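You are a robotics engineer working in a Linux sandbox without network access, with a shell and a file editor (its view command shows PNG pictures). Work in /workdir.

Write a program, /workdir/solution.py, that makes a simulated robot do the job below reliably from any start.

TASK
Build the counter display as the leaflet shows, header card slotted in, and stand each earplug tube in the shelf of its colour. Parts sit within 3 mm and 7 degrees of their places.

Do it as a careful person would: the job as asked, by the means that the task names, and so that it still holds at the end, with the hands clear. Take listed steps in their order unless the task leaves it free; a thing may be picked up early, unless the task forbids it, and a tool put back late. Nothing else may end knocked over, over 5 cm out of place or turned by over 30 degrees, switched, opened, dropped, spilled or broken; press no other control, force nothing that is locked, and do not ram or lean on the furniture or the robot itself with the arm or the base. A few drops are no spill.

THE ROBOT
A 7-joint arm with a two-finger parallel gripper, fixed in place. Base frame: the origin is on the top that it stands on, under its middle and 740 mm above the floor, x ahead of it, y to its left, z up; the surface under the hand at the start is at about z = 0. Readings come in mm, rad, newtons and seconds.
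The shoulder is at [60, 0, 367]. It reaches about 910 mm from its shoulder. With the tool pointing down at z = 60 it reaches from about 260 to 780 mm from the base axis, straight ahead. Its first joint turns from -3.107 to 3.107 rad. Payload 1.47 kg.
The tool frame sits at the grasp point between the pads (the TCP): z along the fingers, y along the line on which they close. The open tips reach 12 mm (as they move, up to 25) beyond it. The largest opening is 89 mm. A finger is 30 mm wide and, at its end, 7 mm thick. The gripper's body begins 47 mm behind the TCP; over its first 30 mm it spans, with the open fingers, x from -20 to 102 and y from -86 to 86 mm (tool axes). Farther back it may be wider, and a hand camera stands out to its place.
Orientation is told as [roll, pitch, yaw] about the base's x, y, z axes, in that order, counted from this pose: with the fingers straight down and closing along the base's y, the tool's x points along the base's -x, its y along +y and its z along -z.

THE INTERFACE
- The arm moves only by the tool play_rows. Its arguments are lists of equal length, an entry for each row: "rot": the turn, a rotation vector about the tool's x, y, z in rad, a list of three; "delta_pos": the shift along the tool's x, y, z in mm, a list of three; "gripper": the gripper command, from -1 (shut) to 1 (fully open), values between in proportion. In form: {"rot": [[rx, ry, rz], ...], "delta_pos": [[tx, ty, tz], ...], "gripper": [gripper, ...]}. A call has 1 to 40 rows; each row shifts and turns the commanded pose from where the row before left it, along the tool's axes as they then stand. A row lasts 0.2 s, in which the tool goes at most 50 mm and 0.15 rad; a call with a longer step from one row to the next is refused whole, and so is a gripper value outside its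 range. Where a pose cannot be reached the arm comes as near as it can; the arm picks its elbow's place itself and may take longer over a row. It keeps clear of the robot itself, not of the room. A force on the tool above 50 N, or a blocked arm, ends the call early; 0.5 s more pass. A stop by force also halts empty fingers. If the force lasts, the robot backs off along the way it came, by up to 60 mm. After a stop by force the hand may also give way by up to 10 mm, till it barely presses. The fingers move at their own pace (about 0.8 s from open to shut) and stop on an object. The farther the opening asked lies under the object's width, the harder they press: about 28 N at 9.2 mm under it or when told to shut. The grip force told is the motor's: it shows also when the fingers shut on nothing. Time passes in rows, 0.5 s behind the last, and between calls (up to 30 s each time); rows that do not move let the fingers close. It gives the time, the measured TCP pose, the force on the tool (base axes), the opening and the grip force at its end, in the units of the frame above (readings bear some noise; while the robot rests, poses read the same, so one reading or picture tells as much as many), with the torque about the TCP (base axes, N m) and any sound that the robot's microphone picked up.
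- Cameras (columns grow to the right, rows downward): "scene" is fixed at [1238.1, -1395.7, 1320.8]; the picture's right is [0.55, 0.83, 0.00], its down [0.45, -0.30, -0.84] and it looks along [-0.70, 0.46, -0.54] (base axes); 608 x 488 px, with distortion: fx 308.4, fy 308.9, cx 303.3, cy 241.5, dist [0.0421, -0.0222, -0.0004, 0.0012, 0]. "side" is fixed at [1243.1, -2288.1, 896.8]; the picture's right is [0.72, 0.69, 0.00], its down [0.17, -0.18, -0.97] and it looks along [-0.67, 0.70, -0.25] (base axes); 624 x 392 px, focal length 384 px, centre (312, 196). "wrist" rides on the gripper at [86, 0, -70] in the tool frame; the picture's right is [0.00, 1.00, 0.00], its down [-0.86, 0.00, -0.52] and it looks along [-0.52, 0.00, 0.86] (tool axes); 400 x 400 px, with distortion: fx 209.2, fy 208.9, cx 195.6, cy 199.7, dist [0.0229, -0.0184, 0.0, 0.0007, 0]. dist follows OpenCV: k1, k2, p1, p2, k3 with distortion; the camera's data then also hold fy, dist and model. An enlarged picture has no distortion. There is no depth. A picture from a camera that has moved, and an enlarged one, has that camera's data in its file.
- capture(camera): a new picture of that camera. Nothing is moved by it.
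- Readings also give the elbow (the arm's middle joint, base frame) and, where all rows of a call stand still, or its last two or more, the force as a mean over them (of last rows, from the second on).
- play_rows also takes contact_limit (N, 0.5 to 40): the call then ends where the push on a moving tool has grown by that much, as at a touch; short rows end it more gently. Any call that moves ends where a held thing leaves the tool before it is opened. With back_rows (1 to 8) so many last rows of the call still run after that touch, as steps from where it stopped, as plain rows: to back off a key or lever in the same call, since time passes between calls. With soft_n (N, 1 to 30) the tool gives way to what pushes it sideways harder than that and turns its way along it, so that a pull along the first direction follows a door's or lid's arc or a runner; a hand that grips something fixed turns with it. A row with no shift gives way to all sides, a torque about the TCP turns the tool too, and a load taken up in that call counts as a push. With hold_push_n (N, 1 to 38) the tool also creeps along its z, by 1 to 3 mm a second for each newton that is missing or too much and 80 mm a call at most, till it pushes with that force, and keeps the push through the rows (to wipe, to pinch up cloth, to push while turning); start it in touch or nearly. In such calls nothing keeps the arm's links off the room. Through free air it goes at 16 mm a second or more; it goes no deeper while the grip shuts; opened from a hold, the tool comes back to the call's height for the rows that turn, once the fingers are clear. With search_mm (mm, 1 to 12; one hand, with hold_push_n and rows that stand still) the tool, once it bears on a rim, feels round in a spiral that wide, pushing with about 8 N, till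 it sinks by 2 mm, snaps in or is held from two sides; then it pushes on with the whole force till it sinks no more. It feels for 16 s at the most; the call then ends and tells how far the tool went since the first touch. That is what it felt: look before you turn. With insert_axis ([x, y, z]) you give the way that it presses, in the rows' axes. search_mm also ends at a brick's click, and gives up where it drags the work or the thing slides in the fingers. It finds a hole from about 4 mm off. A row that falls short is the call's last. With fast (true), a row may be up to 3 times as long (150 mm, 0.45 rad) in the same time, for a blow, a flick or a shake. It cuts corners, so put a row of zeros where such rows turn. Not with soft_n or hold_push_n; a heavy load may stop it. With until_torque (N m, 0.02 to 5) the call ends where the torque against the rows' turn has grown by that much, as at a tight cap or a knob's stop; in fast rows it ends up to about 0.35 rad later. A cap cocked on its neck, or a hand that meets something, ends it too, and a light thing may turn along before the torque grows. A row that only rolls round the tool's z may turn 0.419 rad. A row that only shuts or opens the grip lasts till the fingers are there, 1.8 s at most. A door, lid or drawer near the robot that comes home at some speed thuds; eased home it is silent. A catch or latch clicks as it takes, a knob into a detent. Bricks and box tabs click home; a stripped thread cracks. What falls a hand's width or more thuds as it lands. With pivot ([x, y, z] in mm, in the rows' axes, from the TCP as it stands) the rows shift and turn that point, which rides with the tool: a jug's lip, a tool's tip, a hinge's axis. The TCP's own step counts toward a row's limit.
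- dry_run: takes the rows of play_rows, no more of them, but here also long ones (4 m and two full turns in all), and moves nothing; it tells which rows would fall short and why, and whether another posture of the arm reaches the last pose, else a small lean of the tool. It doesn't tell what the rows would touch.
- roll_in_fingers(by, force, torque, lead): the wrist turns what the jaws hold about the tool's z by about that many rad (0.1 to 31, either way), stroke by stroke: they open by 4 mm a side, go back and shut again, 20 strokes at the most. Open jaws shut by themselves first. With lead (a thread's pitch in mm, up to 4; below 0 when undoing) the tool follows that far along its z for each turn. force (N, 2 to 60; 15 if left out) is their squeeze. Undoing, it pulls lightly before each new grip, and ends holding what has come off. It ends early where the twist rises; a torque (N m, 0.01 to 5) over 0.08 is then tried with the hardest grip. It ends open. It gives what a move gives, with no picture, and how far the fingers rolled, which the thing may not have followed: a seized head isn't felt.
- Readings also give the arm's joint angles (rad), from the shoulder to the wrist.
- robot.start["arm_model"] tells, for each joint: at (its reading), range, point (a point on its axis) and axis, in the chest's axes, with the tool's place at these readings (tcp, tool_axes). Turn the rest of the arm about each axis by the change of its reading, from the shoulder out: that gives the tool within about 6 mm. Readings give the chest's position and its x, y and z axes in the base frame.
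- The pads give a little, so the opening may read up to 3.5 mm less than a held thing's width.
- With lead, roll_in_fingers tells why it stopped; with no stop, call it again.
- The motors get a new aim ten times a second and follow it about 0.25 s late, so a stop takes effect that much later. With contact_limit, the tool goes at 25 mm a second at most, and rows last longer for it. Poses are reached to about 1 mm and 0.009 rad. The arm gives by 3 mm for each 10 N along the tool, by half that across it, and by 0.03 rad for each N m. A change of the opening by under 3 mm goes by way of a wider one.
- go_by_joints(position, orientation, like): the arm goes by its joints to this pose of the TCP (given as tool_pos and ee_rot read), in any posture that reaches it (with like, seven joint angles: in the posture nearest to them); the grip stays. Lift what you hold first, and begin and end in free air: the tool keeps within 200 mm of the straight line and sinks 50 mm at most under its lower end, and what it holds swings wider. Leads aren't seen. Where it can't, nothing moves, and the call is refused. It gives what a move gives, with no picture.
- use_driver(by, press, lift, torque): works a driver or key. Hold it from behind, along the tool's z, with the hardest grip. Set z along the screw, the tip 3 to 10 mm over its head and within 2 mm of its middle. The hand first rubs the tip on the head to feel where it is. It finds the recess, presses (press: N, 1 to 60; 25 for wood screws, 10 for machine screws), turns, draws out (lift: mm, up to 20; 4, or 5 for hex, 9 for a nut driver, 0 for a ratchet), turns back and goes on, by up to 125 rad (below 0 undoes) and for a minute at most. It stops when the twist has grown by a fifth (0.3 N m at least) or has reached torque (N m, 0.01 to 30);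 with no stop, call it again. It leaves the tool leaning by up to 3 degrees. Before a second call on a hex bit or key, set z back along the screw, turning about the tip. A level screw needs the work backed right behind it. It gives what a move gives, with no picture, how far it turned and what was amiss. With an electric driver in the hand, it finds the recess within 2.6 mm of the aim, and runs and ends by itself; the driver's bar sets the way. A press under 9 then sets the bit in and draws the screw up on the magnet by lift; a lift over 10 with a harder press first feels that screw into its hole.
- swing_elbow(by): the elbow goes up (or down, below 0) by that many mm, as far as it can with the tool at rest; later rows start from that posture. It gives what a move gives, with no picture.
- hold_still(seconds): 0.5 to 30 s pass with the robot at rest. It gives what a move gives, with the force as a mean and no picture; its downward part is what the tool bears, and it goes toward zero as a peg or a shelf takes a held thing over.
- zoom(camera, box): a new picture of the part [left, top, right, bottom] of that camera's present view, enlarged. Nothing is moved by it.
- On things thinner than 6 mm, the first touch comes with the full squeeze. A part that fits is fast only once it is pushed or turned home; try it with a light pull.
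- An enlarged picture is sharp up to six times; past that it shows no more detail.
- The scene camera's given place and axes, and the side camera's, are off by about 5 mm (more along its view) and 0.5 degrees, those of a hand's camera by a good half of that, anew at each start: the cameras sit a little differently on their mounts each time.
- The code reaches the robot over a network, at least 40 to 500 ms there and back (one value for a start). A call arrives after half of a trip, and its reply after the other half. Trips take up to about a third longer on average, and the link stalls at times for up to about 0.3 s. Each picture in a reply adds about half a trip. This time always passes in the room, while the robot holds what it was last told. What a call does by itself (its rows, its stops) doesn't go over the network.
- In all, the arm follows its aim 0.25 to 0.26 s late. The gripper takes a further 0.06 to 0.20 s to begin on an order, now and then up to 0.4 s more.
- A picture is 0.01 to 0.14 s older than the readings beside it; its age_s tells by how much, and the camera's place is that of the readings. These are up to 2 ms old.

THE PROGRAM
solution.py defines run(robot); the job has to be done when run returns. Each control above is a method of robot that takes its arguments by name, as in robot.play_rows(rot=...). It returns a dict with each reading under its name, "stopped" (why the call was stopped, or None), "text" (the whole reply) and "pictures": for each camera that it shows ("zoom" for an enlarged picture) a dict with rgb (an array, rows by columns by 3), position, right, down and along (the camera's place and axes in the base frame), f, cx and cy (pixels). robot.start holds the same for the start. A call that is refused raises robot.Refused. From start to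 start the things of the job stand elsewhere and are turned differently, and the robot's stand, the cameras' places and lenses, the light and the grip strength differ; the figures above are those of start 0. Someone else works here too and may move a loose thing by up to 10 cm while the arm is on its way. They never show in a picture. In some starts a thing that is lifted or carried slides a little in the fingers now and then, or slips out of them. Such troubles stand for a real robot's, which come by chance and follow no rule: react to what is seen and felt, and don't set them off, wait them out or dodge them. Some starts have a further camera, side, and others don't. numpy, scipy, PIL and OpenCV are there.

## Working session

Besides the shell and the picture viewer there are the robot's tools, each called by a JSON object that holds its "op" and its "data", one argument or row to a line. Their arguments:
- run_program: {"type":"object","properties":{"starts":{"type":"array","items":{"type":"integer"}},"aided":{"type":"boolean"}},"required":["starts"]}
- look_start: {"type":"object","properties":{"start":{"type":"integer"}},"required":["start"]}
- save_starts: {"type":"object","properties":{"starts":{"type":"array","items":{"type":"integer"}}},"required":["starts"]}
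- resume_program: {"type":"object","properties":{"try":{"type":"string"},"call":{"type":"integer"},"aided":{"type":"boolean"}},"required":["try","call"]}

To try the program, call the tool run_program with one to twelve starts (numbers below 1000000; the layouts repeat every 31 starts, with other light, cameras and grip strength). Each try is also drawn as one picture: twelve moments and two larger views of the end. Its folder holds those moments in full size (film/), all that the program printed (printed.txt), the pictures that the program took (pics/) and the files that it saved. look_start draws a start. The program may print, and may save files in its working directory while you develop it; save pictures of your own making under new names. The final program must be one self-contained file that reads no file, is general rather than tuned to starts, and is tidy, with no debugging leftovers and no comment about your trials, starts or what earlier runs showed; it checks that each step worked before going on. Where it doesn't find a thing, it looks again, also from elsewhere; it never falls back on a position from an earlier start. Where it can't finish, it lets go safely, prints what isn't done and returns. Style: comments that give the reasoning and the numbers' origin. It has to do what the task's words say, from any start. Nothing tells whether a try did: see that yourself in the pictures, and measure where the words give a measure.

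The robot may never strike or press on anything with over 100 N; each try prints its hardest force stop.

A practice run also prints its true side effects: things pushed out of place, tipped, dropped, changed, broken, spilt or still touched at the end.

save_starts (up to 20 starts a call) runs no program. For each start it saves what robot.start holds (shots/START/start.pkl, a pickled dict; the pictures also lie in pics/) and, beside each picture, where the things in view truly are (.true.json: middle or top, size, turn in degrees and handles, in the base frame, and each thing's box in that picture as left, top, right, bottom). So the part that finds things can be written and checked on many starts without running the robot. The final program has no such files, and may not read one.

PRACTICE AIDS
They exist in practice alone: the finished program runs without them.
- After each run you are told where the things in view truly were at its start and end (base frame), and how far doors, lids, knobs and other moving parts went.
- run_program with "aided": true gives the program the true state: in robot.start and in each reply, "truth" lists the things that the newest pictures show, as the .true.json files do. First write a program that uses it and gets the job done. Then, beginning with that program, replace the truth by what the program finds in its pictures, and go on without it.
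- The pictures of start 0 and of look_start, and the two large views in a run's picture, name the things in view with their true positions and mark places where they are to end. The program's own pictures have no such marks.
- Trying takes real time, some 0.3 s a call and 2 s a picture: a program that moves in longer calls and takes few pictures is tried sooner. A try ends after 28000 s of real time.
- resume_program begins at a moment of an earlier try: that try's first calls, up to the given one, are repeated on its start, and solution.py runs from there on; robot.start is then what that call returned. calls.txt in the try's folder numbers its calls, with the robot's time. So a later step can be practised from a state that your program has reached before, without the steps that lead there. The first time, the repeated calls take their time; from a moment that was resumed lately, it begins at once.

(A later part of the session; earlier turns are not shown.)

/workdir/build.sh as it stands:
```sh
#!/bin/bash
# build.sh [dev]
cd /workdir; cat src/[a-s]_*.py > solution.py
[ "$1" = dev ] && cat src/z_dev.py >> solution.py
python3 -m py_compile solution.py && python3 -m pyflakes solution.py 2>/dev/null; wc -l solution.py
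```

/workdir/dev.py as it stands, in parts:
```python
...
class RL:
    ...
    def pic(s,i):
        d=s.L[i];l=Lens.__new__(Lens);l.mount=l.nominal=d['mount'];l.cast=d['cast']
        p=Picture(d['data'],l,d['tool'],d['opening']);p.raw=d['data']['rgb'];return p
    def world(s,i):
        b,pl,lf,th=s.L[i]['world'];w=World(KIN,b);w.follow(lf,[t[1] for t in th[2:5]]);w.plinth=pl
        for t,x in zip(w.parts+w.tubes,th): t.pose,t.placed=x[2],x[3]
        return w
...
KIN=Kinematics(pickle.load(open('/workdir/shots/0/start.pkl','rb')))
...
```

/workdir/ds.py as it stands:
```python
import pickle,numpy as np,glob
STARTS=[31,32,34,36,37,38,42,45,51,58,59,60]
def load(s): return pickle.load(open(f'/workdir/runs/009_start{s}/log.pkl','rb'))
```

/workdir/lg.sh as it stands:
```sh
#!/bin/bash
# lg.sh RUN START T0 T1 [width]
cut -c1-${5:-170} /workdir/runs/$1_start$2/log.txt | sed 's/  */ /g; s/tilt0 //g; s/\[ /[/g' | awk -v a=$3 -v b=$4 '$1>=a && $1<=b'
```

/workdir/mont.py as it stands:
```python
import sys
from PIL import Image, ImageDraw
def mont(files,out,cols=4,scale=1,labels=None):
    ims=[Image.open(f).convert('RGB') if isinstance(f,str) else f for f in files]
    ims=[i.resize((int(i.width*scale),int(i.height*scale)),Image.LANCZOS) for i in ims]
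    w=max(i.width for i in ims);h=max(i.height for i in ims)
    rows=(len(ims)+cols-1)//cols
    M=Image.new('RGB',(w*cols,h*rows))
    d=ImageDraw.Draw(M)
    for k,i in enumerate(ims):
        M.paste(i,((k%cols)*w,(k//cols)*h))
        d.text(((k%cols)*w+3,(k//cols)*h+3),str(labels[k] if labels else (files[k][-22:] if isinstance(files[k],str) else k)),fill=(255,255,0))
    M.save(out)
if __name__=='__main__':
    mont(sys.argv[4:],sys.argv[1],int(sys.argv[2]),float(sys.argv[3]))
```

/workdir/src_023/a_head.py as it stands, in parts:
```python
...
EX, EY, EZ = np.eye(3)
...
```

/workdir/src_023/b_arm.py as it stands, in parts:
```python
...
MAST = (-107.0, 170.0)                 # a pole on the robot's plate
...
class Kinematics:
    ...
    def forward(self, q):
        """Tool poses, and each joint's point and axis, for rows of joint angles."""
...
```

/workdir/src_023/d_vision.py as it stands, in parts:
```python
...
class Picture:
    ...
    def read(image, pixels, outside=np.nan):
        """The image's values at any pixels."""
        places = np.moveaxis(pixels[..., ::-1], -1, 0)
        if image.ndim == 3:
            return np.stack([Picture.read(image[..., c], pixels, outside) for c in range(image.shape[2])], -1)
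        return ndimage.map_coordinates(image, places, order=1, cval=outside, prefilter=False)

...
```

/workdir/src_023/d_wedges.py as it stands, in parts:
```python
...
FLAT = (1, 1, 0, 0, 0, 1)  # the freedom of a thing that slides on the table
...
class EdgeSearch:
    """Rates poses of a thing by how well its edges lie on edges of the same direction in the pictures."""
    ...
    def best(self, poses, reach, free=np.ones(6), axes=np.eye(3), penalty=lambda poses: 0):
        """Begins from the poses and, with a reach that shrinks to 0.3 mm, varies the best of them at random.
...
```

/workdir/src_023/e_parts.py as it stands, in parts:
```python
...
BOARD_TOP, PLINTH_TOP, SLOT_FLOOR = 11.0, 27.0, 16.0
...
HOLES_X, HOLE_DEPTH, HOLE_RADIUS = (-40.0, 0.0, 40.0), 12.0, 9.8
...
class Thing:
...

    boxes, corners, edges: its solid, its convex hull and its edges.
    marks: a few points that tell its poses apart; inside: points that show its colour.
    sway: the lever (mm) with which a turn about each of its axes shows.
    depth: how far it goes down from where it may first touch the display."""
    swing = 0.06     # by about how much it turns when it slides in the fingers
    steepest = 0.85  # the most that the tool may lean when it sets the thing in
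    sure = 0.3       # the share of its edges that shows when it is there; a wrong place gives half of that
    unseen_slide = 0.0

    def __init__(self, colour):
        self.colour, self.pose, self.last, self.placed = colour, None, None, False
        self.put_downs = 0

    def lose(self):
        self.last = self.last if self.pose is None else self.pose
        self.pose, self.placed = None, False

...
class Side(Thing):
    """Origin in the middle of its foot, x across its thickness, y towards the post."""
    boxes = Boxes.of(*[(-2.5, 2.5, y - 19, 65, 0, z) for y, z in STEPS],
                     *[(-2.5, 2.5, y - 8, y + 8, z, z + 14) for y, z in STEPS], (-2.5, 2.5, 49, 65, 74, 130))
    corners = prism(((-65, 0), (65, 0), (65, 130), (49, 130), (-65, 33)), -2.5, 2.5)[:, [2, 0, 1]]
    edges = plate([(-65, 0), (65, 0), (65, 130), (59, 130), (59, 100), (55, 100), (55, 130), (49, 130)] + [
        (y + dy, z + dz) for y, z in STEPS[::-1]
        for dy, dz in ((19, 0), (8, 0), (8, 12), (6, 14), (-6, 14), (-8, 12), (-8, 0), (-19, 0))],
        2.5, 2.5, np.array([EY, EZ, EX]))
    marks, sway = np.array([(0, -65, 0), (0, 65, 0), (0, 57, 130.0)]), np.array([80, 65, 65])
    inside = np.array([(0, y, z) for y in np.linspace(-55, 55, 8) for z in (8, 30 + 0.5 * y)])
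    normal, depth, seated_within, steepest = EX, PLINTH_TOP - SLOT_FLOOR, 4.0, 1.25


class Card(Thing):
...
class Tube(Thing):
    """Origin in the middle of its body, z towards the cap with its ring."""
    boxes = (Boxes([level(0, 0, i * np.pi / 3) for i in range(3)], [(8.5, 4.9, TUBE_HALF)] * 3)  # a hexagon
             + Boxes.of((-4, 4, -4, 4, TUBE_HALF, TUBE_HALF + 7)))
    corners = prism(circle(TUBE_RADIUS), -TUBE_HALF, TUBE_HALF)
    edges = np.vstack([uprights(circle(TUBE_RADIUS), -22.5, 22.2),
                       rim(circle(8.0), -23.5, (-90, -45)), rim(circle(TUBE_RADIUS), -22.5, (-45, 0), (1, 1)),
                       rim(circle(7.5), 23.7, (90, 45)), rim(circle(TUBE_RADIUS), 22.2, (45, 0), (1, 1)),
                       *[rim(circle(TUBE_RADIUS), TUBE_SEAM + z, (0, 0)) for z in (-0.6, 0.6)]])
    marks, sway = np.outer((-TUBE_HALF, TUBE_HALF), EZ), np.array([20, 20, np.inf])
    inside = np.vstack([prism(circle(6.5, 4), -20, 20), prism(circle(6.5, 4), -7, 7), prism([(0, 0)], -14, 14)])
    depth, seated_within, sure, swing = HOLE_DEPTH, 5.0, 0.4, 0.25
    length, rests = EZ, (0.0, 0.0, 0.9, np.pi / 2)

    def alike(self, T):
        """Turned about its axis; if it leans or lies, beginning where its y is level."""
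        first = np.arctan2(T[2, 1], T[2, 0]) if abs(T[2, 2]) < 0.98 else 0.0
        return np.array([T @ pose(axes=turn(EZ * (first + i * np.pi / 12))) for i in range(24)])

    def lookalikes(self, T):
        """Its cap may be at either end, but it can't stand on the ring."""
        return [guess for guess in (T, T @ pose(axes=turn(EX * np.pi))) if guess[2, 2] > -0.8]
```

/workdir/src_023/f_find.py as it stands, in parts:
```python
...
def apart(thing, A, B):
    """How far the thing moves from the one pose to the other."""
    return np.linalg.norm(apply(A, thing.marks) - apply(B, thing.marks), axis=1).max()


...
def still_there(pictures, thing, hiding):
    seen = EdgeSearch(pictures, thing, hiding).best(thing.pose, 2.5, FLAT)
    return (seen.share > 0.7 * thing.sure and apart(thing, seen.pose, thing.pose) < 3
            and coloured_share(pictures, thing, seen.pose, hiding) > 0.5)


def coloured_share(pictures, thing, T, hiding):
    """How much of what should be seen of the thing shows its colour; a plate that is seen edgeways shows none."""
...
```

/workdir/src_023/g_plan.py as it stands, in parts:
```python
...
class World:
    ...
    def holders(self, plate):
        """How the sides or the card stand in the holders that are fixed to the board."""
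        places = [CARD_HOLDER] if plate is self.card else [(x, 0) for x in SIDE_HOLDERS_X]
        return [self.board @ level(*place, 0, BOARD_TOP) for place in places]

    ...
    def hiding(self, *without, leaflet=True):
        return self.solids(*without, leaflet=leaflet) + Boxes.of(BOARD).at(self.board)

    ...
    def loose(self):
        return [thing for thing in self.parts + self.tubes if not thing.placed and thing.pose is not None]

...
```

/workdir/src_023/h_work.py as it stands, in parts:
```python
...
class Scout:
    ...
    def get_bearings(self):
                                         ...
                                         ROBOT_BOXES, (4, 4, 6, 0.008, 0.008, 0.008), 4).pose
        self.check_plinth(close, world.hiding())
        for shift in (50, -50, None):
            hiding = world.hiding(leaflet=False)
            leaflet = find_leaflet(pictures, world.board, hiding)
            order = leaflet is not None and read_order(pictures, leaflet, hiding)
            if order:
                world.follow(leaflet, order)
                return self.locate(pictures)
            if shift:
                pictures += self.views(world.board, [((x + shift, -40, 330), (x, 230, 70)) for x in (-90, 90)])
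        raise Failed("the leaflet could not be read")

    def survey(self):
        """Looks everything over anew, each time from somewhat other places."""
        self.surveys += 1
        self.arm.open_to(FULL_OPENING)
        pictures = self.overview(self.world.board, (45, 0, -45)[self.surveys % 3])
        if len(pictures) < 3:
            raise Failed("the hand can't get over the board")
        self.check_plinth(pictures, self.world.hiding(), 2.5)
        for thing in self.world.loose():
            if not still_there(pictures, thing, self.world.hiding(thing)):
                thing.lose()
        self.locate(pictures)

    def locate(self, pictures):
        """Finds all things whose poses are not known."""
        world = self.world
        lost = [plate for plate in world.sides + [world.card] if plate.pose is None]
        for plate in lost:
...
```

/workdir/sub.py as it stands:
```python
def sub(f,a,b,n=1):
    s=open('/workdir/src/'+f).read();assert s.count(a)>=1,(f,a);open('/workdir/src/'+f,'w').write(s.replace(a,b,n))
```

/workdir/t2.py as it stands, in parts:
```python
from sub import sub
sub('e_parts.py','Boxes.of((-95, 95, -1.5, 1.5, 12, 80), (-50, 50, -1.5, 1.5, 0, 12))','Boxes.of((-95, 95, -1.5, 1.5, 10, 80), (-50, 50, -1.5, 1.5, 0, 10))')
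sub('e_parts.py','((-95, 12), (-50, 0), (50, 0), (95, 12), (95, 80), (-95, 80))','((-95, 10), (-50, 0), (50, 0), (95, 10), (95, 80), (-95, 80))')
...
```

```bash
cd /workdir && ./lg.sh 023 166 200 1500 150 | grep -v "plausible\|REFUSED\|  *home\| sits .* True\| again" | grep -v "used \[-\?0\. -\?0\. -\?0\.\]" | cut -c1-140 | head -70
```

```text
 280 close wood side #34 0.43/1521 [74.7 0.3 15.4] yaw0 [err [-0.1 0.2 -0.6] tilt 0/0]
 280 LOCATE 8 red shelf [245.7 24.2 18.5] yaw-174; green shelf [225.4 100.1 18.5] yaw-0; blue shelf [225.2 -39.7 18.5] yaw-180
 280 PICK wood side [74.7 0.3 15.4] yaw0 tool [75. 6.6 100.1] tilt26v yaw-90 cost 2.2 open 18 call 154
 301 picked 4.7
 301 PUT wood side final [75. 0.2 16.1] yaw0 tool [75. 6.2 101.2] tilt26v yaw-90 
 305 inhand #35 0.49/140 used [1.6 -0.3 -1.6] 1.6 op 4.7 [err [0.5 0. -0.3] tilt 1/0]
 309 push z -3.4 F [-6.8, -1.2, 10.8]
 316 PUT wood side final [75. 0.2 16.1] yaw0 tool [74.7 6. 100.6] tilt27v yaw-90 MISS1
 318 inhand #37 0.42/140 used [-4.5 0.1 3.1] 4.3 op 4.9 [err [0.6 0.5 -0.9] tilt 4/4]
 336 PICK wood side [-250. -0. 11.] yaw-0 tool [-250. 17. 91.6] tilt0v yaw-90 cost 0.8 open 18 call 189
 358 picked 4.7
 358 PUT wood side final [-75.4 0.6 16.1] yaw0 tool [-75.4 17.5 96.2] tilt0v yaw-90 
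 389 PICK red shelf [245.7 24.2 18.5] yaw-174 tool [249.4 24.6 40.4] tilt9v yaw6 cost 0.3 open 47 call 218
 409 picked 34.1
 409 PUT red shelf final [-0.3 -45.5 47.6] yaw-0 tool [4.2 -45.5 69.4] tilt9v yaw-0 
 435 PICK green shelf [225.4 100.1 18.5] yaw-0 tool [221.7 100.1 40.4] tilt9v yaw-0 cost 0.1 open 47 call 245
 453 picked 34.2
 453 PUT green shelf final [0.1 -7.4 72.6] yaw180 tool [3.7 -7.4 93.5] tilt9v yaw180 
 463 inhand #48 0.45/443 used [0.1 0.8 3.5] 6.3 op 34.2 [err [0.6 0.8 0.3] tilt 6/0]
 463 PUT green shelf final [0.1 -7.4 72.6] yaw180 tool [4.6 -5.5 96.8] tilt11v yaw179 
 486 PICK blue shelf [225.2 -39.7 18.5] yaw-180 tool [225.2 -39.7 38.4] tilt0v yaw-180 cost 0.0 open 47 call 277
 502 picked 33.9
 502 PUT blue shelf final [0.2 30.9 97.6] yaw-0 tool [0.3 30.9 116.9] tilt0v yaw-0 
 505 go_by_joints {} the held thing left the tool; the commanded pose is now the measured one op 0.1 F [0.5, -0.5, 0.8]
 565 close blue shelf #62 0.42/2155 [138.7 35.2 18.5] yaw-85 [err [-0.3 0.1 -0.5] tilt 0/0]
 598 close blue tube #65 0.58/480 [333.6 -174.1 9. ] tilt90v yaw-122 [err [-0.4 0.3 -0. ] tilt 90/90]
 598 LOCATE 7 blue shelf [138.7 35.2 18.5] yaw-85; blue tube [-102.9 163. 16.4] tilt67 yaw89; blue tube [333.6 -174.1 9. ] tilt90v y
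 598 PICK blue shelf [138.7 35.2 18.5] yaw-85 tool [135.5 70.9 48.6] tilt34v yaw-85 cost 3.5 open 47 call 341
 619 picked 33.9
 619 PUT blue shelf final [0.2 30.9 97.6] yaw-0 tool [-35.8 31. 127.2] tilt34v yaw-0 
 626 inhand #67 0.49/499 used [-1.1 -0.2 2.8] 2.0 op 33.9 [err [0.4 0.2 -3.5] tilt 2/0]
 626 PUT blue shelf final [0.2 30.9 97.6] yaw-0 tool [-35.5 31.2 131.3] tilt33v yaw0 
 650 PICK header card [-210. 112. 11.] yaw-0 tool [-217.2 112. 94.8] tilt17v yaw180 cost 0.3 open 16 call 374
 668 picked 2.9
 668 PUT header card final [-0.4 56.8 94.1] yaw-0 tool [-7.3 56.8 177.6] tilt17v yaw180 
 694 PICK blue tube [-102. 162.6 16.4] tilt67 yaw89 tool [-107.7 157.5 37.6] tilt14v yaw-95 cost 10.1 open 31 call 399
 724 picked 17.9
 724 PUT blue tube spot [255. 77. 20.] tilt90 yaw60 tool [253.5 74.4 43.4] tilt21v yaw60 
 810 close blue tube #85 0.57/516 [257.1 77.5 20. ] tilt90v yaw-133 [err [0.4 -0.1 0. ] tilt 90/90]
 810 LOCATE 8 blue tube [257.1 77.5 20. ] tilt90v yaw-133; blue tube [334.5 -174.7 9. ] tilt90v yaw-133; blue tube [274.1 -138. 34.5] tilt
 810 PICK blue tube [257.1 77.5 20. ] tilt90v yaw-133 tool [245.9 58. 40. ] tilt56v yaw60 cost 3.2 open 31 call 466
 839 picked 17.5
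 839 PUT blue tube final [1.4 29.4 116.6] yaw-45 tool [15.8 14.9 139.3] tilt34v yaw-45 
 849 inhand #87 0.53/112 used [0.4 -0.6 -0.1] 2.7 op 17.5 [err [0.9 0.3 0.4] tilt 3/1]
 868 PICK blue tube [334.5 -174.7 9. ] tilt90v yaw-133 tool [334.1 -167.8 27.9] tilt2v yaw121 cost 14.5 open 53 askew call 499
 900 picked 17.6
 900 PUT blue tube spot [255. 77. 20.] tilt90 yaw60 tool [257.9 82. 38.9] tilt2v yaw60 
 908 inhand #91 0.66/138 used [-4.9 -0.2 1.2] 0.3 op 17.6 [err [-1.1 -2. -1.1] tilt 90/91]
 908 PUT blue tube spot [255. 77. 20.] tilt90 yaw60 tool [260.5 86.1 40.1] tilt1v yaw60 
 982 close blue tube #103 0.56/516 [261.2 77.5 20. ] tilt90v yaw-133 [err [0.6 -0.1 0. ] tilt 90/90]
 1004 close green tube #106 0.72/556 [368.2 -189.7 23.5] yaw-56 [err [-0.7 -0.2 -0. ] tilt 0/0]
 1004 LOCATE 8 blue tube [261.2 77.5 20. ] tilt90v yaw-133; blue tube [274.1 -138. 34.5] yaw-53; green tube [-225.1 32.8 34.5] 
 1004 PICK blue tube [261.2 77.5 20. ] tilt90v yaw-133 tool [250. 58. 40.] tilt56v yaw60 cost 2.7 open 31 call 580
 1028 picked 18.0
 1028 PUT blue tube final [40.9 29.5 116.6] yaw-60 tool [50.8 12.6 139.2] tilt34v yaw-60 
 1090 close blue tube #118 0.58/511 [273.7 9.4 20. ] tilt90v yaw-133 [err [0.5 0.4 0. ] tilt 90/90]
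 1090 LOCATE 8 blue tube [273.7 9.4 20. ] tilt90v yaw-133; blue tube [274.1 -138. 34.5] yaw-53; green tube [-225.1 32.8 34.5] 
 1090 PICK blue tube [273.7 9.4 20. ] tilt90v yaw-133 tool [253.2 0.1 40. ] tilt56v yaw24 cost 3.4 open 31 call 635
 1151 LOCATE 8 blue tube [273.4 9.1 20. ] tilt90v yaw-133; blue tube [274.1 -138. 34.5] yaw-53; green tube [-225.1 32.8 34.5] 
 1151 PICK blue tube [273.4 9.1 20. ] tilt90v yaw-133 tool [256.1 1.3 41.9] tilt44v yaw24 cost 5.0 open 31 call 674
 1242 close blue tube #139 0.55/533 [259.4 26.4 20. ] tilt90v yaw-133 [err [0.4 0.3 0. ] tilt 90/90]
 1242 LOCATE 8 blue tube [259.4 26.4 20. ] tilt90v yaw-133; blue tube [274.1 -138. 34.5] yaw-53; green tube [-225.1 32.8 34.5] 
 1242 PICK blue tube [259.4 26.4 20. ] tilt90v yaw-133 tool [242.4 18. 41.9] tilt44v yaw26 cost 4.0 open 31 call 728
 1268 picked 17.9
 1268 PUT blue tube final [40.9 29.5 116.6] yaw-45 tool [55.8 14.7 136.3] tilt46v yaw-45 
 1283 push z -9.9 F [-0.5, -0.6, 10.9]
 1303 PICK blue tube [274.1 -138. 34.5] yaw-53 tool [274.1 -138. 59. ] tilt0v yaw-128 cost 1.8 open 31 call 763
 1334 picked 17.6
 1334 PUT blue tube final [-38.2 29.1 116.6] yaw89 tool [-38.2 28.9 141. ] tilt0v yaw89 
 1343 inhand #145 0.31/162 used [-2.9 -0.2 -0.2] 12.4 op 17.6 [err [-0.3 -2.8 1.5] tilt 12/0]
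```

```bash
cd /workdir && cat > t.py <<'E'
from dev import *
import re,ast
seen=set()
for f in sorted(glob.glob('runs/02[123]*/log.txt')):
    L=open(f).read().split('\n')
    for i,l in enumerate(L):
        if 'REFUSED' in l:
            a,b=[np.array(ast.literal_eval(x)) for x in re.findall(r'\[[^\]]*,[^\]]*\]',l)[:2]]
            key=(tuple(a.round(0)),tuple(b.round(0)))
            if key in seen: continue
            seen.add(key)
            J=KIN.forward(np.linspace(a,b,12))[1][:,1:,:2]
            mast=np.linalg.norm(np.linspace(J[:,:-1],J[:,1:],6)-MAST,axis=-1).min((0,2))
            print(f[5:17],l.split()[0],a,b,mast[[0,-1]].round(),mast.min().round(),'FATAL'*('!!!!' in L[i+1]))
E
python3 t.py | sed 's/  */ /g; s/_start/ /'; ./lg.sh 023 158 690 830 140 | grep -v "plausible\|REFUSED" | head -24
```

```text
021 125 4 [-1.09 -0.87 0.78 2.22 0.53 1.41 1.75] [-0.52 -0.91 0.53 2.39 0.37 1.23 1.15] [69. 46.] 11.0 FATAL
021 129 35 [-0.93 -0.45 -0.12 2.56 0.47 1.2 -2.04] [-1.15 -0.83 0. 2.85 0.46 1.33 -2.09] [113. 83.] 77.0 
021 129 1163 [-1.06 -0.46 0.01 2.57 0.51 1.21 -2.06] [-1.14 -0.83 0. 2.85 0.46 1.33 -2.08] [118. 81.] 80.0 
021 130 516 [-2.11 -1.06 -0.07 2.96 0.42 1.35 -1.86] [-1.56 -0.71 -0.03 2.72 0.33 1.22 -1.89] [224. 164.] 164.0 
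021 130 516 [-2.11 -1.06 -0.07 2.96 0.42 1.35 -1.86] [-1.46 -0.71 -0.03 2.71 0.25 1.17 -1.36] [224. 147.] 147.0 
021 135 32 [-1.84 -0.6 -0.08 2.72 0.44 1.22 -2.1 ] [-1.35 -0.89 0. 2.81 0.2 1.51 -2.57] [202. 126.] 126.0 
021 135 673 [-1. -0.37 -0. 2.48 0.24 1.09 -1.9 ] [-1.59 -0.72 -0. 2.72 0.36 1.23 -1.91] [136. 170.] 124.0 
021 135 677 [-1.9 -0.67 -0.08 2.76 0.42 1.27 -2.13] [-1.31 -0.81 -0.04 2.78 0.26 1.38 -2.41] [208. 117.] 117.0 
021 143 1130 [-1.3 -0.34 -0.06 2.49 0.39 1.36 -2.44] [-1.42 -0.75 0. 2.81 0.39 1.39 -2.34] [160. 139.] 135.0 
021 144 2 [-1.69 -0.87 1.06 2.04 0.73 1.61 2.34] [-1.09 -0.89 0.8 2.22 0.55 1.42 1.76] [186. 69.] 69.0 FATAL
022 145 390 [-0.99 -0.36 -0.09 2.47 0.51 1.13 -1.91] [-1.18 -0.82 0. 2.87 0.53 1.15 -1.81] [138. 90.] 86.0 
022 145 1038 [-0.98 -0.36 -0.09 2.47 0.5 1.13 -1.9 ] [-1.17 -0.83 0. 2.88 0.53 1.15 -1.8 ] [138. 88.] 84.0 
022 153 680 [ 1.46 -0.2 0.05 2.42 -0.49 1.14 2.16] [ 2.02 -0.06 0. 2.24 -0.32 1.34 2.55] [177. 77.] 77.0 
022 161 398 [-2.18 -1. -0.08 2.99 0.54 1.35 -2. ] [-1.6 -0.68 -0.04 2.74 0.39 1.22 -1.96] [226. 171.] 171.0 
022 161 398 [-2.18 -1. -0.08 2.99 0.54 1.35 -2. ] [-1.51 -0.68 -0.04 2.73 0.31 1.16 -1.44] [226. 156.] 156.0 
022 161 398 [-2.18 -1. -0.08 2.99 0.54 1.35 -2. ] [-1.48 -0.61 -0.04 2.64 0.25 1.23 -1.38] [226. 152.] 152.0 
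023 158 750 [0.37 1.22 0.03 0.9 0.66 0.64 1.94] [0.43 1.12 0.02 0.99 0.06 1.02 0.53] [238. 238.] 238.0 FATAL
023 163 1065 [-1.03 0.12 0.24 2.55 -0.56 -0.06 1.21] [-1.21 -0.01 0.36 2.68 -1.34 -0.4 2.59] [238. 235.] 235.0 FATAL
023 166 1108 [-0.84 1.03 -0.04 2.73 0.22 -1.56 0.19] [-0.84 1.03 -0.04 2.73 0.22 -1.56 0.19] [238. 238.] 238.0 FATAL
 697 again #73 0.65/193 [0.3 -0.8 0. ] [err [0.3 -0.6 0. ] tilt 0/0]
 703 picked 17.8
 703 PUT green tube final [0.6 -10.4 91.6] yaw-89 tool [0.6 -10.4 115.5] tilt0v yaw-89 
 710 inhand #74 0.50/156 used [0. 0. 0.] 0.0 op 17.8 [err [-0.1 -1.2 0.3] tilt 0/0]
 714 home -0.3 [1.4 0.2 -0.3]
 723 sits green tube True #76 0.65/162 0.7 [err [-0.3 -0.8 0.2] tilt 0/0] plinth [0.8 -1.3 0.1]
 723 PICK green tube [313.5 166.8 8.9] tilt90 yaw-156 tool [310.8 169.2 31.5] tilt36v yaw-116 cost 15.5 open 53 askew call 430
 740 again #77 0.70/155 [0.3 -0.6 0. ] [err [0.6 -0.7 0. ] tilt 90/90]
 748 picked 18.1
 748 PUT green tube spot [185. 11. 20.] tilt90 yaw90 tool [185. 8.6 44.8] tilt36v yaw90 
 750 !!!! Trying again: a move by the joints was refused: it found no way there; nothing moved.
 750 PUT green tube spot [185. 44. 20.] tilt90 yaw90 tool [185. 41.6 44.8] tilt36v yaw90 
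 753 !!!! Trying again: a move by the joints was refused: it found no way there; nothing moved.
 753 PUT green tube spot [50. -185. 9.] tilt90 yaw-0 tool [47.6 -185. 33.8] tilt36v yaw-0 
 761 inhand #78 0.58/135 used [-1.4 0.5 9.2] 13.0 op 18.1 [err [-4.5 -0.1 -7.8] tilt 103/90]
 761 PUT green tube spot [50. -185. 13.] tilt90 yaw-30 tool [59.9 -190.1 42.7] tilt49v yaw-30 
 765 inhand #79 0.49/135 used [0. 0. 0.] 0.0 op 18.1 [err [-4.6 2.5 -6.5] tilt 90/77]
 825 close green tube #90 0.56/514 [56. -188.1 8.9] tilt90v yaw-156 [err [-0.2 0.5 0. ] tilt 90/90]
 825 LOCATE 8 green tube [56. -188.1 8.9] tilt90v yaw-156; green tube [-211.5 -43.8 34.4] yaw90; red tube [-290.1 -71.3 
 825 PICK green tube [56. -188.1 8.9] tilt90v yaw-156 tool [36.5 -176.8 28.9] tilt56v yaw-30 cost 2.7 open 31 call 495
```

```bash
cd /workdir && cat > t.py <<'E'
from dev import *
for run in sum((runs(n) for n in ('021','022','023')),[]):
    R=RL(run)
    if len(R.L)<16: continue
    i0=next(i for i,d in enumerate(R.L) if d['world'] and d['world'][3])
    w=R.world(i0);idx=[i for i in range(i0) if 'bearings' in R.L[i]['tag']][:-4]
    P=[R.pic(i) for i in idx]
    for p in P: p.lens.cast=R.L[i0]['cast'];p.lens.mount=R.L[i0]['mount']
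    for t in w.shelves+w.tubes: t.pose=None
    o=[]
    for t,T in zip(w.sides+[w.card],w.holders(w.sides[0])+w.holders(w.card)): t.pose=T
    for t in w.sides+[w.card]:
        h=w.hiding(t);s=EdgeSearch(P,t,h).best(t.pose,2.5,FLAT);c=coloured_share(P,t,s.pose,h)
        o.append(f"{s.share:.2f} {apart(t,s.pose,t.pose):.1f} {c:.2f}"+('' if s.share>.21 and apart(t,s.pose,t.pose)<3 and c>.5 else ' XX'))
    print(run[9:],len(P),' | '.join(o))
E
python3 t.py; cat lint.py; ./build.sh; python3 lint.py | head -60
```

```text
127 11 0.19 0.8 1.00 XX | 0.21 0.5 1.00 | 0.30 1.3 0.94
129 11 0.19 0.4 0.91 XX | 0.21 0.7 1.00 XX | 0.27 1.3 0.95
130 11 0.18 0.8 0.95 XX | 0.19 0.6 0.98 XX | 0.26 1.4 0.94
131 11 0.22 0.7 0.97 | 0.22 0.6 1.00 | 0.29 1.5 0.98
135 11 0.19 0.3 1.00 XX | 0.17 0.9 0.94 XX | 0.27 1.0 0.89
138 11 0.19 0.3 1.00 XX | 0.20 0.5 1.00 XX | 0.28 1.6 0.95
142 11 0.22 0.4 0.96 | 0.24 0.8 1.00 | 0.34 2.1 0.91
143 11 0.18 0.6 1.00 XX | 0.17 0.7 0.98 XX | 0.26 1.6 0.95
145 11 0.17 0.9 0.99 XX | 0.17 0.3 1.00 XX | 0.26 1.7 0.95
150 11 0.17 0.8 0.98 XX | 0.17 0.7 0.98 XX | 0.26 1.4 0.91
151 11 0.20 0.4 1.00 XX | 0.21 0.5 1.00 XX | 0.31 2.1 0.96
153 11 0.20 0.9 1.00 XX | 0.24 0.8 1.00 | 0.33 1.7 0.94
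156 11 0.21 0.4 1.00 XX | 0.22 1.2 1.00 | 0.29 1.6 0.97
161 11 0.22 0.6 0.96 | 0.22 0.8 0.98 | 0.26 1.1 0.94
162 11 0.16 0.7 0.98 XX | 0.17 0.5 1.00 XX | 0.26 1.5 0.85
173 11 0.22 0.8 0.97 | 0.24 0.6 1.00 | 0.33 1.8 0.93
174 11 0.23 0.4 1.00 | 0.19 0.8 0.99 XX | 0.27 1.5 0.90
175 11 0.22 0.6 0.97 | 0.19 0.9 1.00 XX | 0.25 2.3 0.98
155 11 0.17 0.3 1.00 XX | 0.19 0.3 1.00 XX | 0.30 1.3 0.74
157 11 0.21 0.5 1.00 | 0.21 0.9 1.00 | 0.28 1.0 0.95
158 11 0.20 0.8 1.00 XX | 0.24 0.8 1.00 | 0.31 1.8 0.95
159 11 0.18 0.8 0.97 XX | 0.19 1.0 0.99 XX | 0.28 1.5 0.93
160 11 0.21 0.7 0.95 | 0.22 0.4 1.00 | 0.28 1.5 0.95
163 11 0.19 0.7 1.00 XX | 0.21 0.9 1.00 | 0.29 1.6 0.93
164 11 0.21 0.5 1.00 XX | 0.23 0.5 1.00 | 0.31 1.4 0.91
165 11 0.20 0.4 1.00 XX | 0.22 0.6 0.95 | 0.28 2.0 0.97
166 11 0.22 0.3 1.00 | 0.20 1.0 0.95 XX | 0.26 2.6 0.97
169 11 0.16 0.5 1.00 XX | 0.17 0.8 1.00 XX | 0.25 1.0 0.90
import ast,builtins,sys,re
src=open('solution.py').read().split('# ---- development only')[0];t=ast.parse(src)
defined=set(dir(builtins));used={}
for n in ast.walk(t):
    if isinstance(n,ast.Name): 
        if isinstance(n.ctx,ast.Store): defined.add(n.id)
        else: used[n.id]=1
    elif isinstance(n,(ast.FunctionDef,ast.ClassDef)): defined.add(n.name)
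    elif isinstance(n,ast.arg): defined.add(n.arg)
    elif isinstance(n,ast.alias): defined.add((n.asname or n.name))
    elif isinstance(n,ast.ExceptHandler) and n.name: defined.add(n.name)
print('undefined',[u for u in used if u not in defined])
print('unused',[d for d in defined-set(dir(builtins)) if len(re.findall(r'\b'+d+r'\b',src))<2])
print('long',[i+1 for i,l in enumerate(src.split('\n')) if len(l)>130])
1952 solution.py
undefined []
unused ['__add__']
long [988, 1105, 1166, 1318, 1825]
```

```bash
cd /workdir && sed -i 's/best(t.pose,2.5,FLAT)/best(t.pose,2.5,(1,1,1,0,0,1))/; s/{c:.2f}"/{s.pose[2,3]-t.pose[2,3]:.1f}"/' t.py && python3 t.py | paste - -
```

```text
127 11 0.19 0.6 -0.4 XX | 0.22 0.9 0.5 | 0.30 1.6 -0.4	129 11 0.19 0.8 -0.7 XX | 0.21 1.0 -0.9 | 0.28 3.5 -2.7 XX
130 11 0.19 1.3 -1.2 XX | 0.19 0.8 -0.5 XX | 0.27 3.2 -2.7 XX	131 11 0.23 1.5 -1.4 | 0.22 0.6 -0.5 | 0.29 2.7 -1.9
135 11 0.20 0.9 -0.8 XX | 0.17 1.6 -1.4 XX | 0.28 2.1 1.8	138 11 0.19 0.5 -0.5 XX | 0.20 0.5 -0.4 XX | 0.28 1.8 -0.5
142 11 0.22 0.5 0.2 | 0.24 0.7 -0.2 | 0.34 1.6 1.1	143 11 0.19 1.8 -1.7 XX | 0.17 0.9 -0.5 XX | 0.27 3.1 -2.2 XX
145 11 0.17 1.8 -1.7 XX | 0.17 0.7 -0.5 XX | 0.27 3.6 -2.5 XX	150 11 0.17 0.7 -0.5 XX | 0.17 0.7 -0.7 XX | 0.26 3.1 -1.8 XX
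151 11 0.20 0.9 -0.8 XX | 0.21 0.9 -0.2 XX | 0.32 1.5 -0.4	153 11 0.20 1.4 -1.1 XX | 0.24 0.5 -0.2 | 0.34 2.2 -1.1
156 11 0.21 1.0 -0.9 | 0.22 1.1 -0.1 | 0.30 2.4 -1.7	161 11 0.22 0.8 -0.5 | 0.22 0.7 -0.7 | 0.26 1.2 0.2
162 11 0.17 1.2 -1.1 XX | 0.17 0.7 -0.2 XX | 0.26 3.6 -2.6 XX	173 11 0.22 0.9 -0.7 | 0.24 1.4 -0.6 | 0.34 3.1 -2.4 XX
174 11 0.23 0.3 -0.1 | 0.19 0.9 -0.5 XX | 0.27 1.6 1.2	175 11 0.23 0.9 -0.9 | 0.20 0.9 -0.4 XX | 0.27 3.6 -2.4 XX
155 11 0.17 1.9 -1.9 XX | 0.19 0.3 -0.2 XX | 0.31 2.1 -0.8	157 11 0.21 1.1 -0.7 | 0.21 0.8 -0.3 | 0.28 1.3 -0.0
158 11 0.20 0.9 0.1 XX | 0.24 0.7 0.3 | 0.31 2.8 -1.9	159 11 0.19 1.5 -1.5 XX | 0.20 1.3 -1.1 XX | 0.28 1.5 -0.4
160 11 0.22 0.9 -0.3 | 0.22 1.3 -1.0 | 0.28 3.7 -3.0 XX	163 11 0.20 0.6 -0.5 XX | 0.21 1.0 -0.1 | 0.30 4.3 -3.3 XX
164 11 0.21 0.9 -0.8 | 0.24 0.8 0.4 | 0.32 2.0 -0.8	165 11 0.21 1.1 -1.0 XX | 0.22 1.0 -0.9 | 0.29 3.4 -2.5 XX
166 11 0.22 1.6 -1.6 | 0.20 1.2 -1.1 XX | 0.29 3.3 -2.6 XX	169 11 0.16 0.8 -0.7 XX | 0.17 0.8 -0.8 XX | 0.27 3.5 -2.7 XX
```

```bash
cd /workdir && cat > t.py <<'E'
from sub import sub
sub('h_work.py','''        for thing in self.world.loose():
            if not still_there(pictures, thing, self.world.hiding(thing)):
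                thing.lose()
        self.locate(pictures)

    def locate(self, pictures):
        """Finds all things whose poses are not known."""
        world = self.world
''','''        self.locate(pictures)

    def locate(self, pictures):
        """Confirms that each loose thing is where it is thought to be, and seeks those that aren't."""
        world = self.world
        for thing in world.loose():
            if not still_there(pictures, thing, world.hiding(thing)):
                thing.lose()
''')
sub('f_find.py','''    return (seen.share > 0.7 * thing.sure and apart(thing, seen.pose, thing.pose) < 3
''','''    return (seen.share > thing.faint and apart(thing, seen.pose, thing.pose) < 3.5
''')
sub('e_parts.py','''    unseen_slide = 0.0
''','''    faint = 0.21     # the same for the small pictures of a survey
    unseen_slide = 0.0
''')
sub('e_parts.py','''    normal, depth, seated_within, steepest = EX, PLINTH_TOP - SLOT_FLOOR, 4.0, 1.25
''','''    normal, depth, seated_within, steepest = EX, PLINTH_TOP - SLOT_FLOOR, 4.0, 1.25
    faint = 0.14  # it is wood on wood
''')
sub('e_parts.py','''    depth, seated_within, sure, swing = HOLE_DEPTH, 5.0, 0.4, 0.25
''','''    depth, seated_within, sure, faint, swing = HOLE_DEPTH, 5.0, 0.4, 0.28, 0.25
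''')
E
python3 t.py; ./build.sh; awk 'length>120{print FILENAME": "FNR": "length}' src/[a-s]_*.py | wc -l;  awk 'length>120{print FILENAME":"FNR": "$0}' src/[a-s]_*.py | sed 's/src\///'
```

```text
1954 solution.py
36
d_vision.py:80:             aligned = (np.cos(angles) * (gy ** 2 - gx ** 2).sum(2) - np.sin(angles) * 2 * (gx * gy).sum(2)) / (power + 1e-9)
d_wedges.py:16:         rows += [[*start + (i + 0.5) / count * (end - start), *unit(end - start), *face, *other, *limits, length / count]
d_wedges.py:47:     rows = np.vstack([rim(outline, way * half, (0, way * 90), spacing=spacing, widths=(2 * half, WIDE)) for way in (1, -1)]
d_wedges.py:84:                 one, other = ((eye @ face - (face * points).sum(0)) / distance for face in faces)  # the faces' seeming widths
d_wedges.py:91:                 column, row = (np.rint(float(picture.centre[i]) + picture.f * v).astype(int) for i, v in enumerate((x, y)))
d_wedges.py:97:                 length *= np.minimum(np.maximum(one, other).take(shown) / (2 * reach + 3 * distance / picture.f), 1) ** 2
e_parts.py:38: SLOTS = Boxes.of(*[(x - 3.7, x + 3.7, -66.3, 66.3, top - 0.6, top - 0.5)  # their mouths: the plinth's, then the holders'
f_find.py:84:             self.votes.append(np.where(colours > 0.5, 1, np.where(colours.max(2, keepdims=True) > 0.5, 0, -1)).astype(np.int8))
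f_find.py:121:                 for guess in thing.lookalikes(shifted(T, along * T[:3, :3] @ thing.length - sunk * EZ)) if scores.max() > 0.25]
f_find.py:139:     count, foot = int(2500 * spread * np.sqrt(most)), np.append(apply(T, plate.marks).mean(0)[:2], apply(T, plate.corners)[:, 2].min())
f_find.py:151:     poses = moved(moved(poses, 0, np.outer(random.uniform(0, 2 * np.pi, count), EZ), np.zeros(3)), 0, leans, np.zeros(3))
f_find.py:183:     return sum(seen_values(pictures, covers, [p.feature(thing.colour) for p in pictures], points)).sum() / seen if seen else 1.0
g_plan.py:37:     costs = np.array([cost + (x / 40) ** 2 + ((depths[0] - depth) / 6) ** 2 + abs(roll) for _, x, _, depth, roll in options])
g_plan.py:71:             costs.append(max(0, 20 - length) / 12 + abs(low) / 20 + 0.3 * (0 < i == len(shifts) - 1) + (3 + 2 * skew) * bool(skew))
g_plan.py:88:     Side: [face_holds(Side, [face((0, 17, 74), EZ, -EY)], 5, (0, -8), (0, 0.15, -0.15, 0.3, 0.45, -0.45, 0.7), (18, 14)),
g_plan.py:125:     return lies(Side, turn(-way * EY * np.pi / 2), 6, onward, OPEN_SPOTS + ((PLINTH_TOP, [(x, 0) for x in (-25, 0, 25)]),))
g_plan.py:132:             + lies(Card, on_end, 7, None, [(21.0, grid(SIDE_HOLDERS_X, (-25, 0, 25)).reshape(-1, 2))], (-np.pi / 2, np.pi / 2), 10)
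g_plan.py:137:     """A shelf on its edge is let go at a slant, so that it drops flat.  One on its face is turned over by way of its end."""
g_plan.py:207:         boxes = ROBOT_BOXES + (FITTINGS + WALL).at(self.board) + (LEAFLET_BOXES if leaflet else NOTHING).at(self.leaflet)
g_plan.py:254:         seats = np.reshape([thing.alike(seat) for seat in seats if all(gap(seat, T)[0] > 15 for T in others)], (-1, 4, 4))
g_plan.py:284:                 costs += self.rate(poses @ lie.onward.tool, lie.onward.width, lie.onward.width + SLACKS[0], self.solids(thing)) / 2
g_plan.py:304:                 cost[left] += np.where((room > 1.5) & (height > -0.5), (8 - room) ** 2 / 60 + 2 * (1.5 - height), np.inf)
g_plan.py:323:                 costs = self.rate(raised(poses[cheap], drop) @ hold.tool, hold.width, opening, solids) + prices[cheap] + drop / 4
g_plan.py:333:         costs = np.array([self.rate(tools, holds.width, opening, solids) + 0.4 * i for i, opening in enumerate(openings)])
g_plan.py:340:         seats, spots = None if aside else self.seats(thing), functools.cache(lambda: self.spots(thing, LIES[type(thing)]))
h_work.py:115:             free = self.moving_boxes().clearance(tools, self.obstacles() + self.ghosts() + ROBOT_BOXES.grown(10), 18) >= 18
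h_work.py:211:         """A side or the card is sought by its edges: where it was or may stand, toppled from there, and lying anywhere near."""
h_work.py:221:             return -300 * agreement(seen_values(pictures, search.covers, votes, placed(poses, plate.inside[::3]))).mean(1)
h_work.py:225:                 + [search.best(tipped(plate, plate.last, spread, 1.5, random), 7.0, penalty=off_colour) for spread in (18, 40)]
h_work.py:240:             seen = max((self.world.match(search, T, 5.0) for T in thing.lookalikes(thing.pose)), key=lambda seen: seen.score)
i_build.py:53:         if reached:  # the tips go down as they close: from a wide hold they would press on the table if they met nothing
i_build.py:116:         seen = EdgeSearch([picture], thing, dark, edges).best(guesses, 2.0, (1, 0.3, 1, rolls, 1, 0), axes, unlikeliness)
i_build.py:117:         if apart(thing, seen.pose, expected) > (1.5 if isinstance(thing, Tube) else 2.5):  # less is the picture's own error
i_build.py:125:                                     lambda: world.spots(thing, LIES[type(thing)] * final + hanging), world.solids(thing))
i_build.py:135:         hovers = [shifted(place.pose @ before, world.board[:3, :3] @ (0, y, clear + 18)) for y in (0, -8)]  # off the posts
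i_build.py:183:         roomy = hand_boxes(min(width + SLACKS[0], FULL_OPENING)).clearance([raised(arm.aim, 2)], self.world.solids(thing), 3)[0] > 2
```

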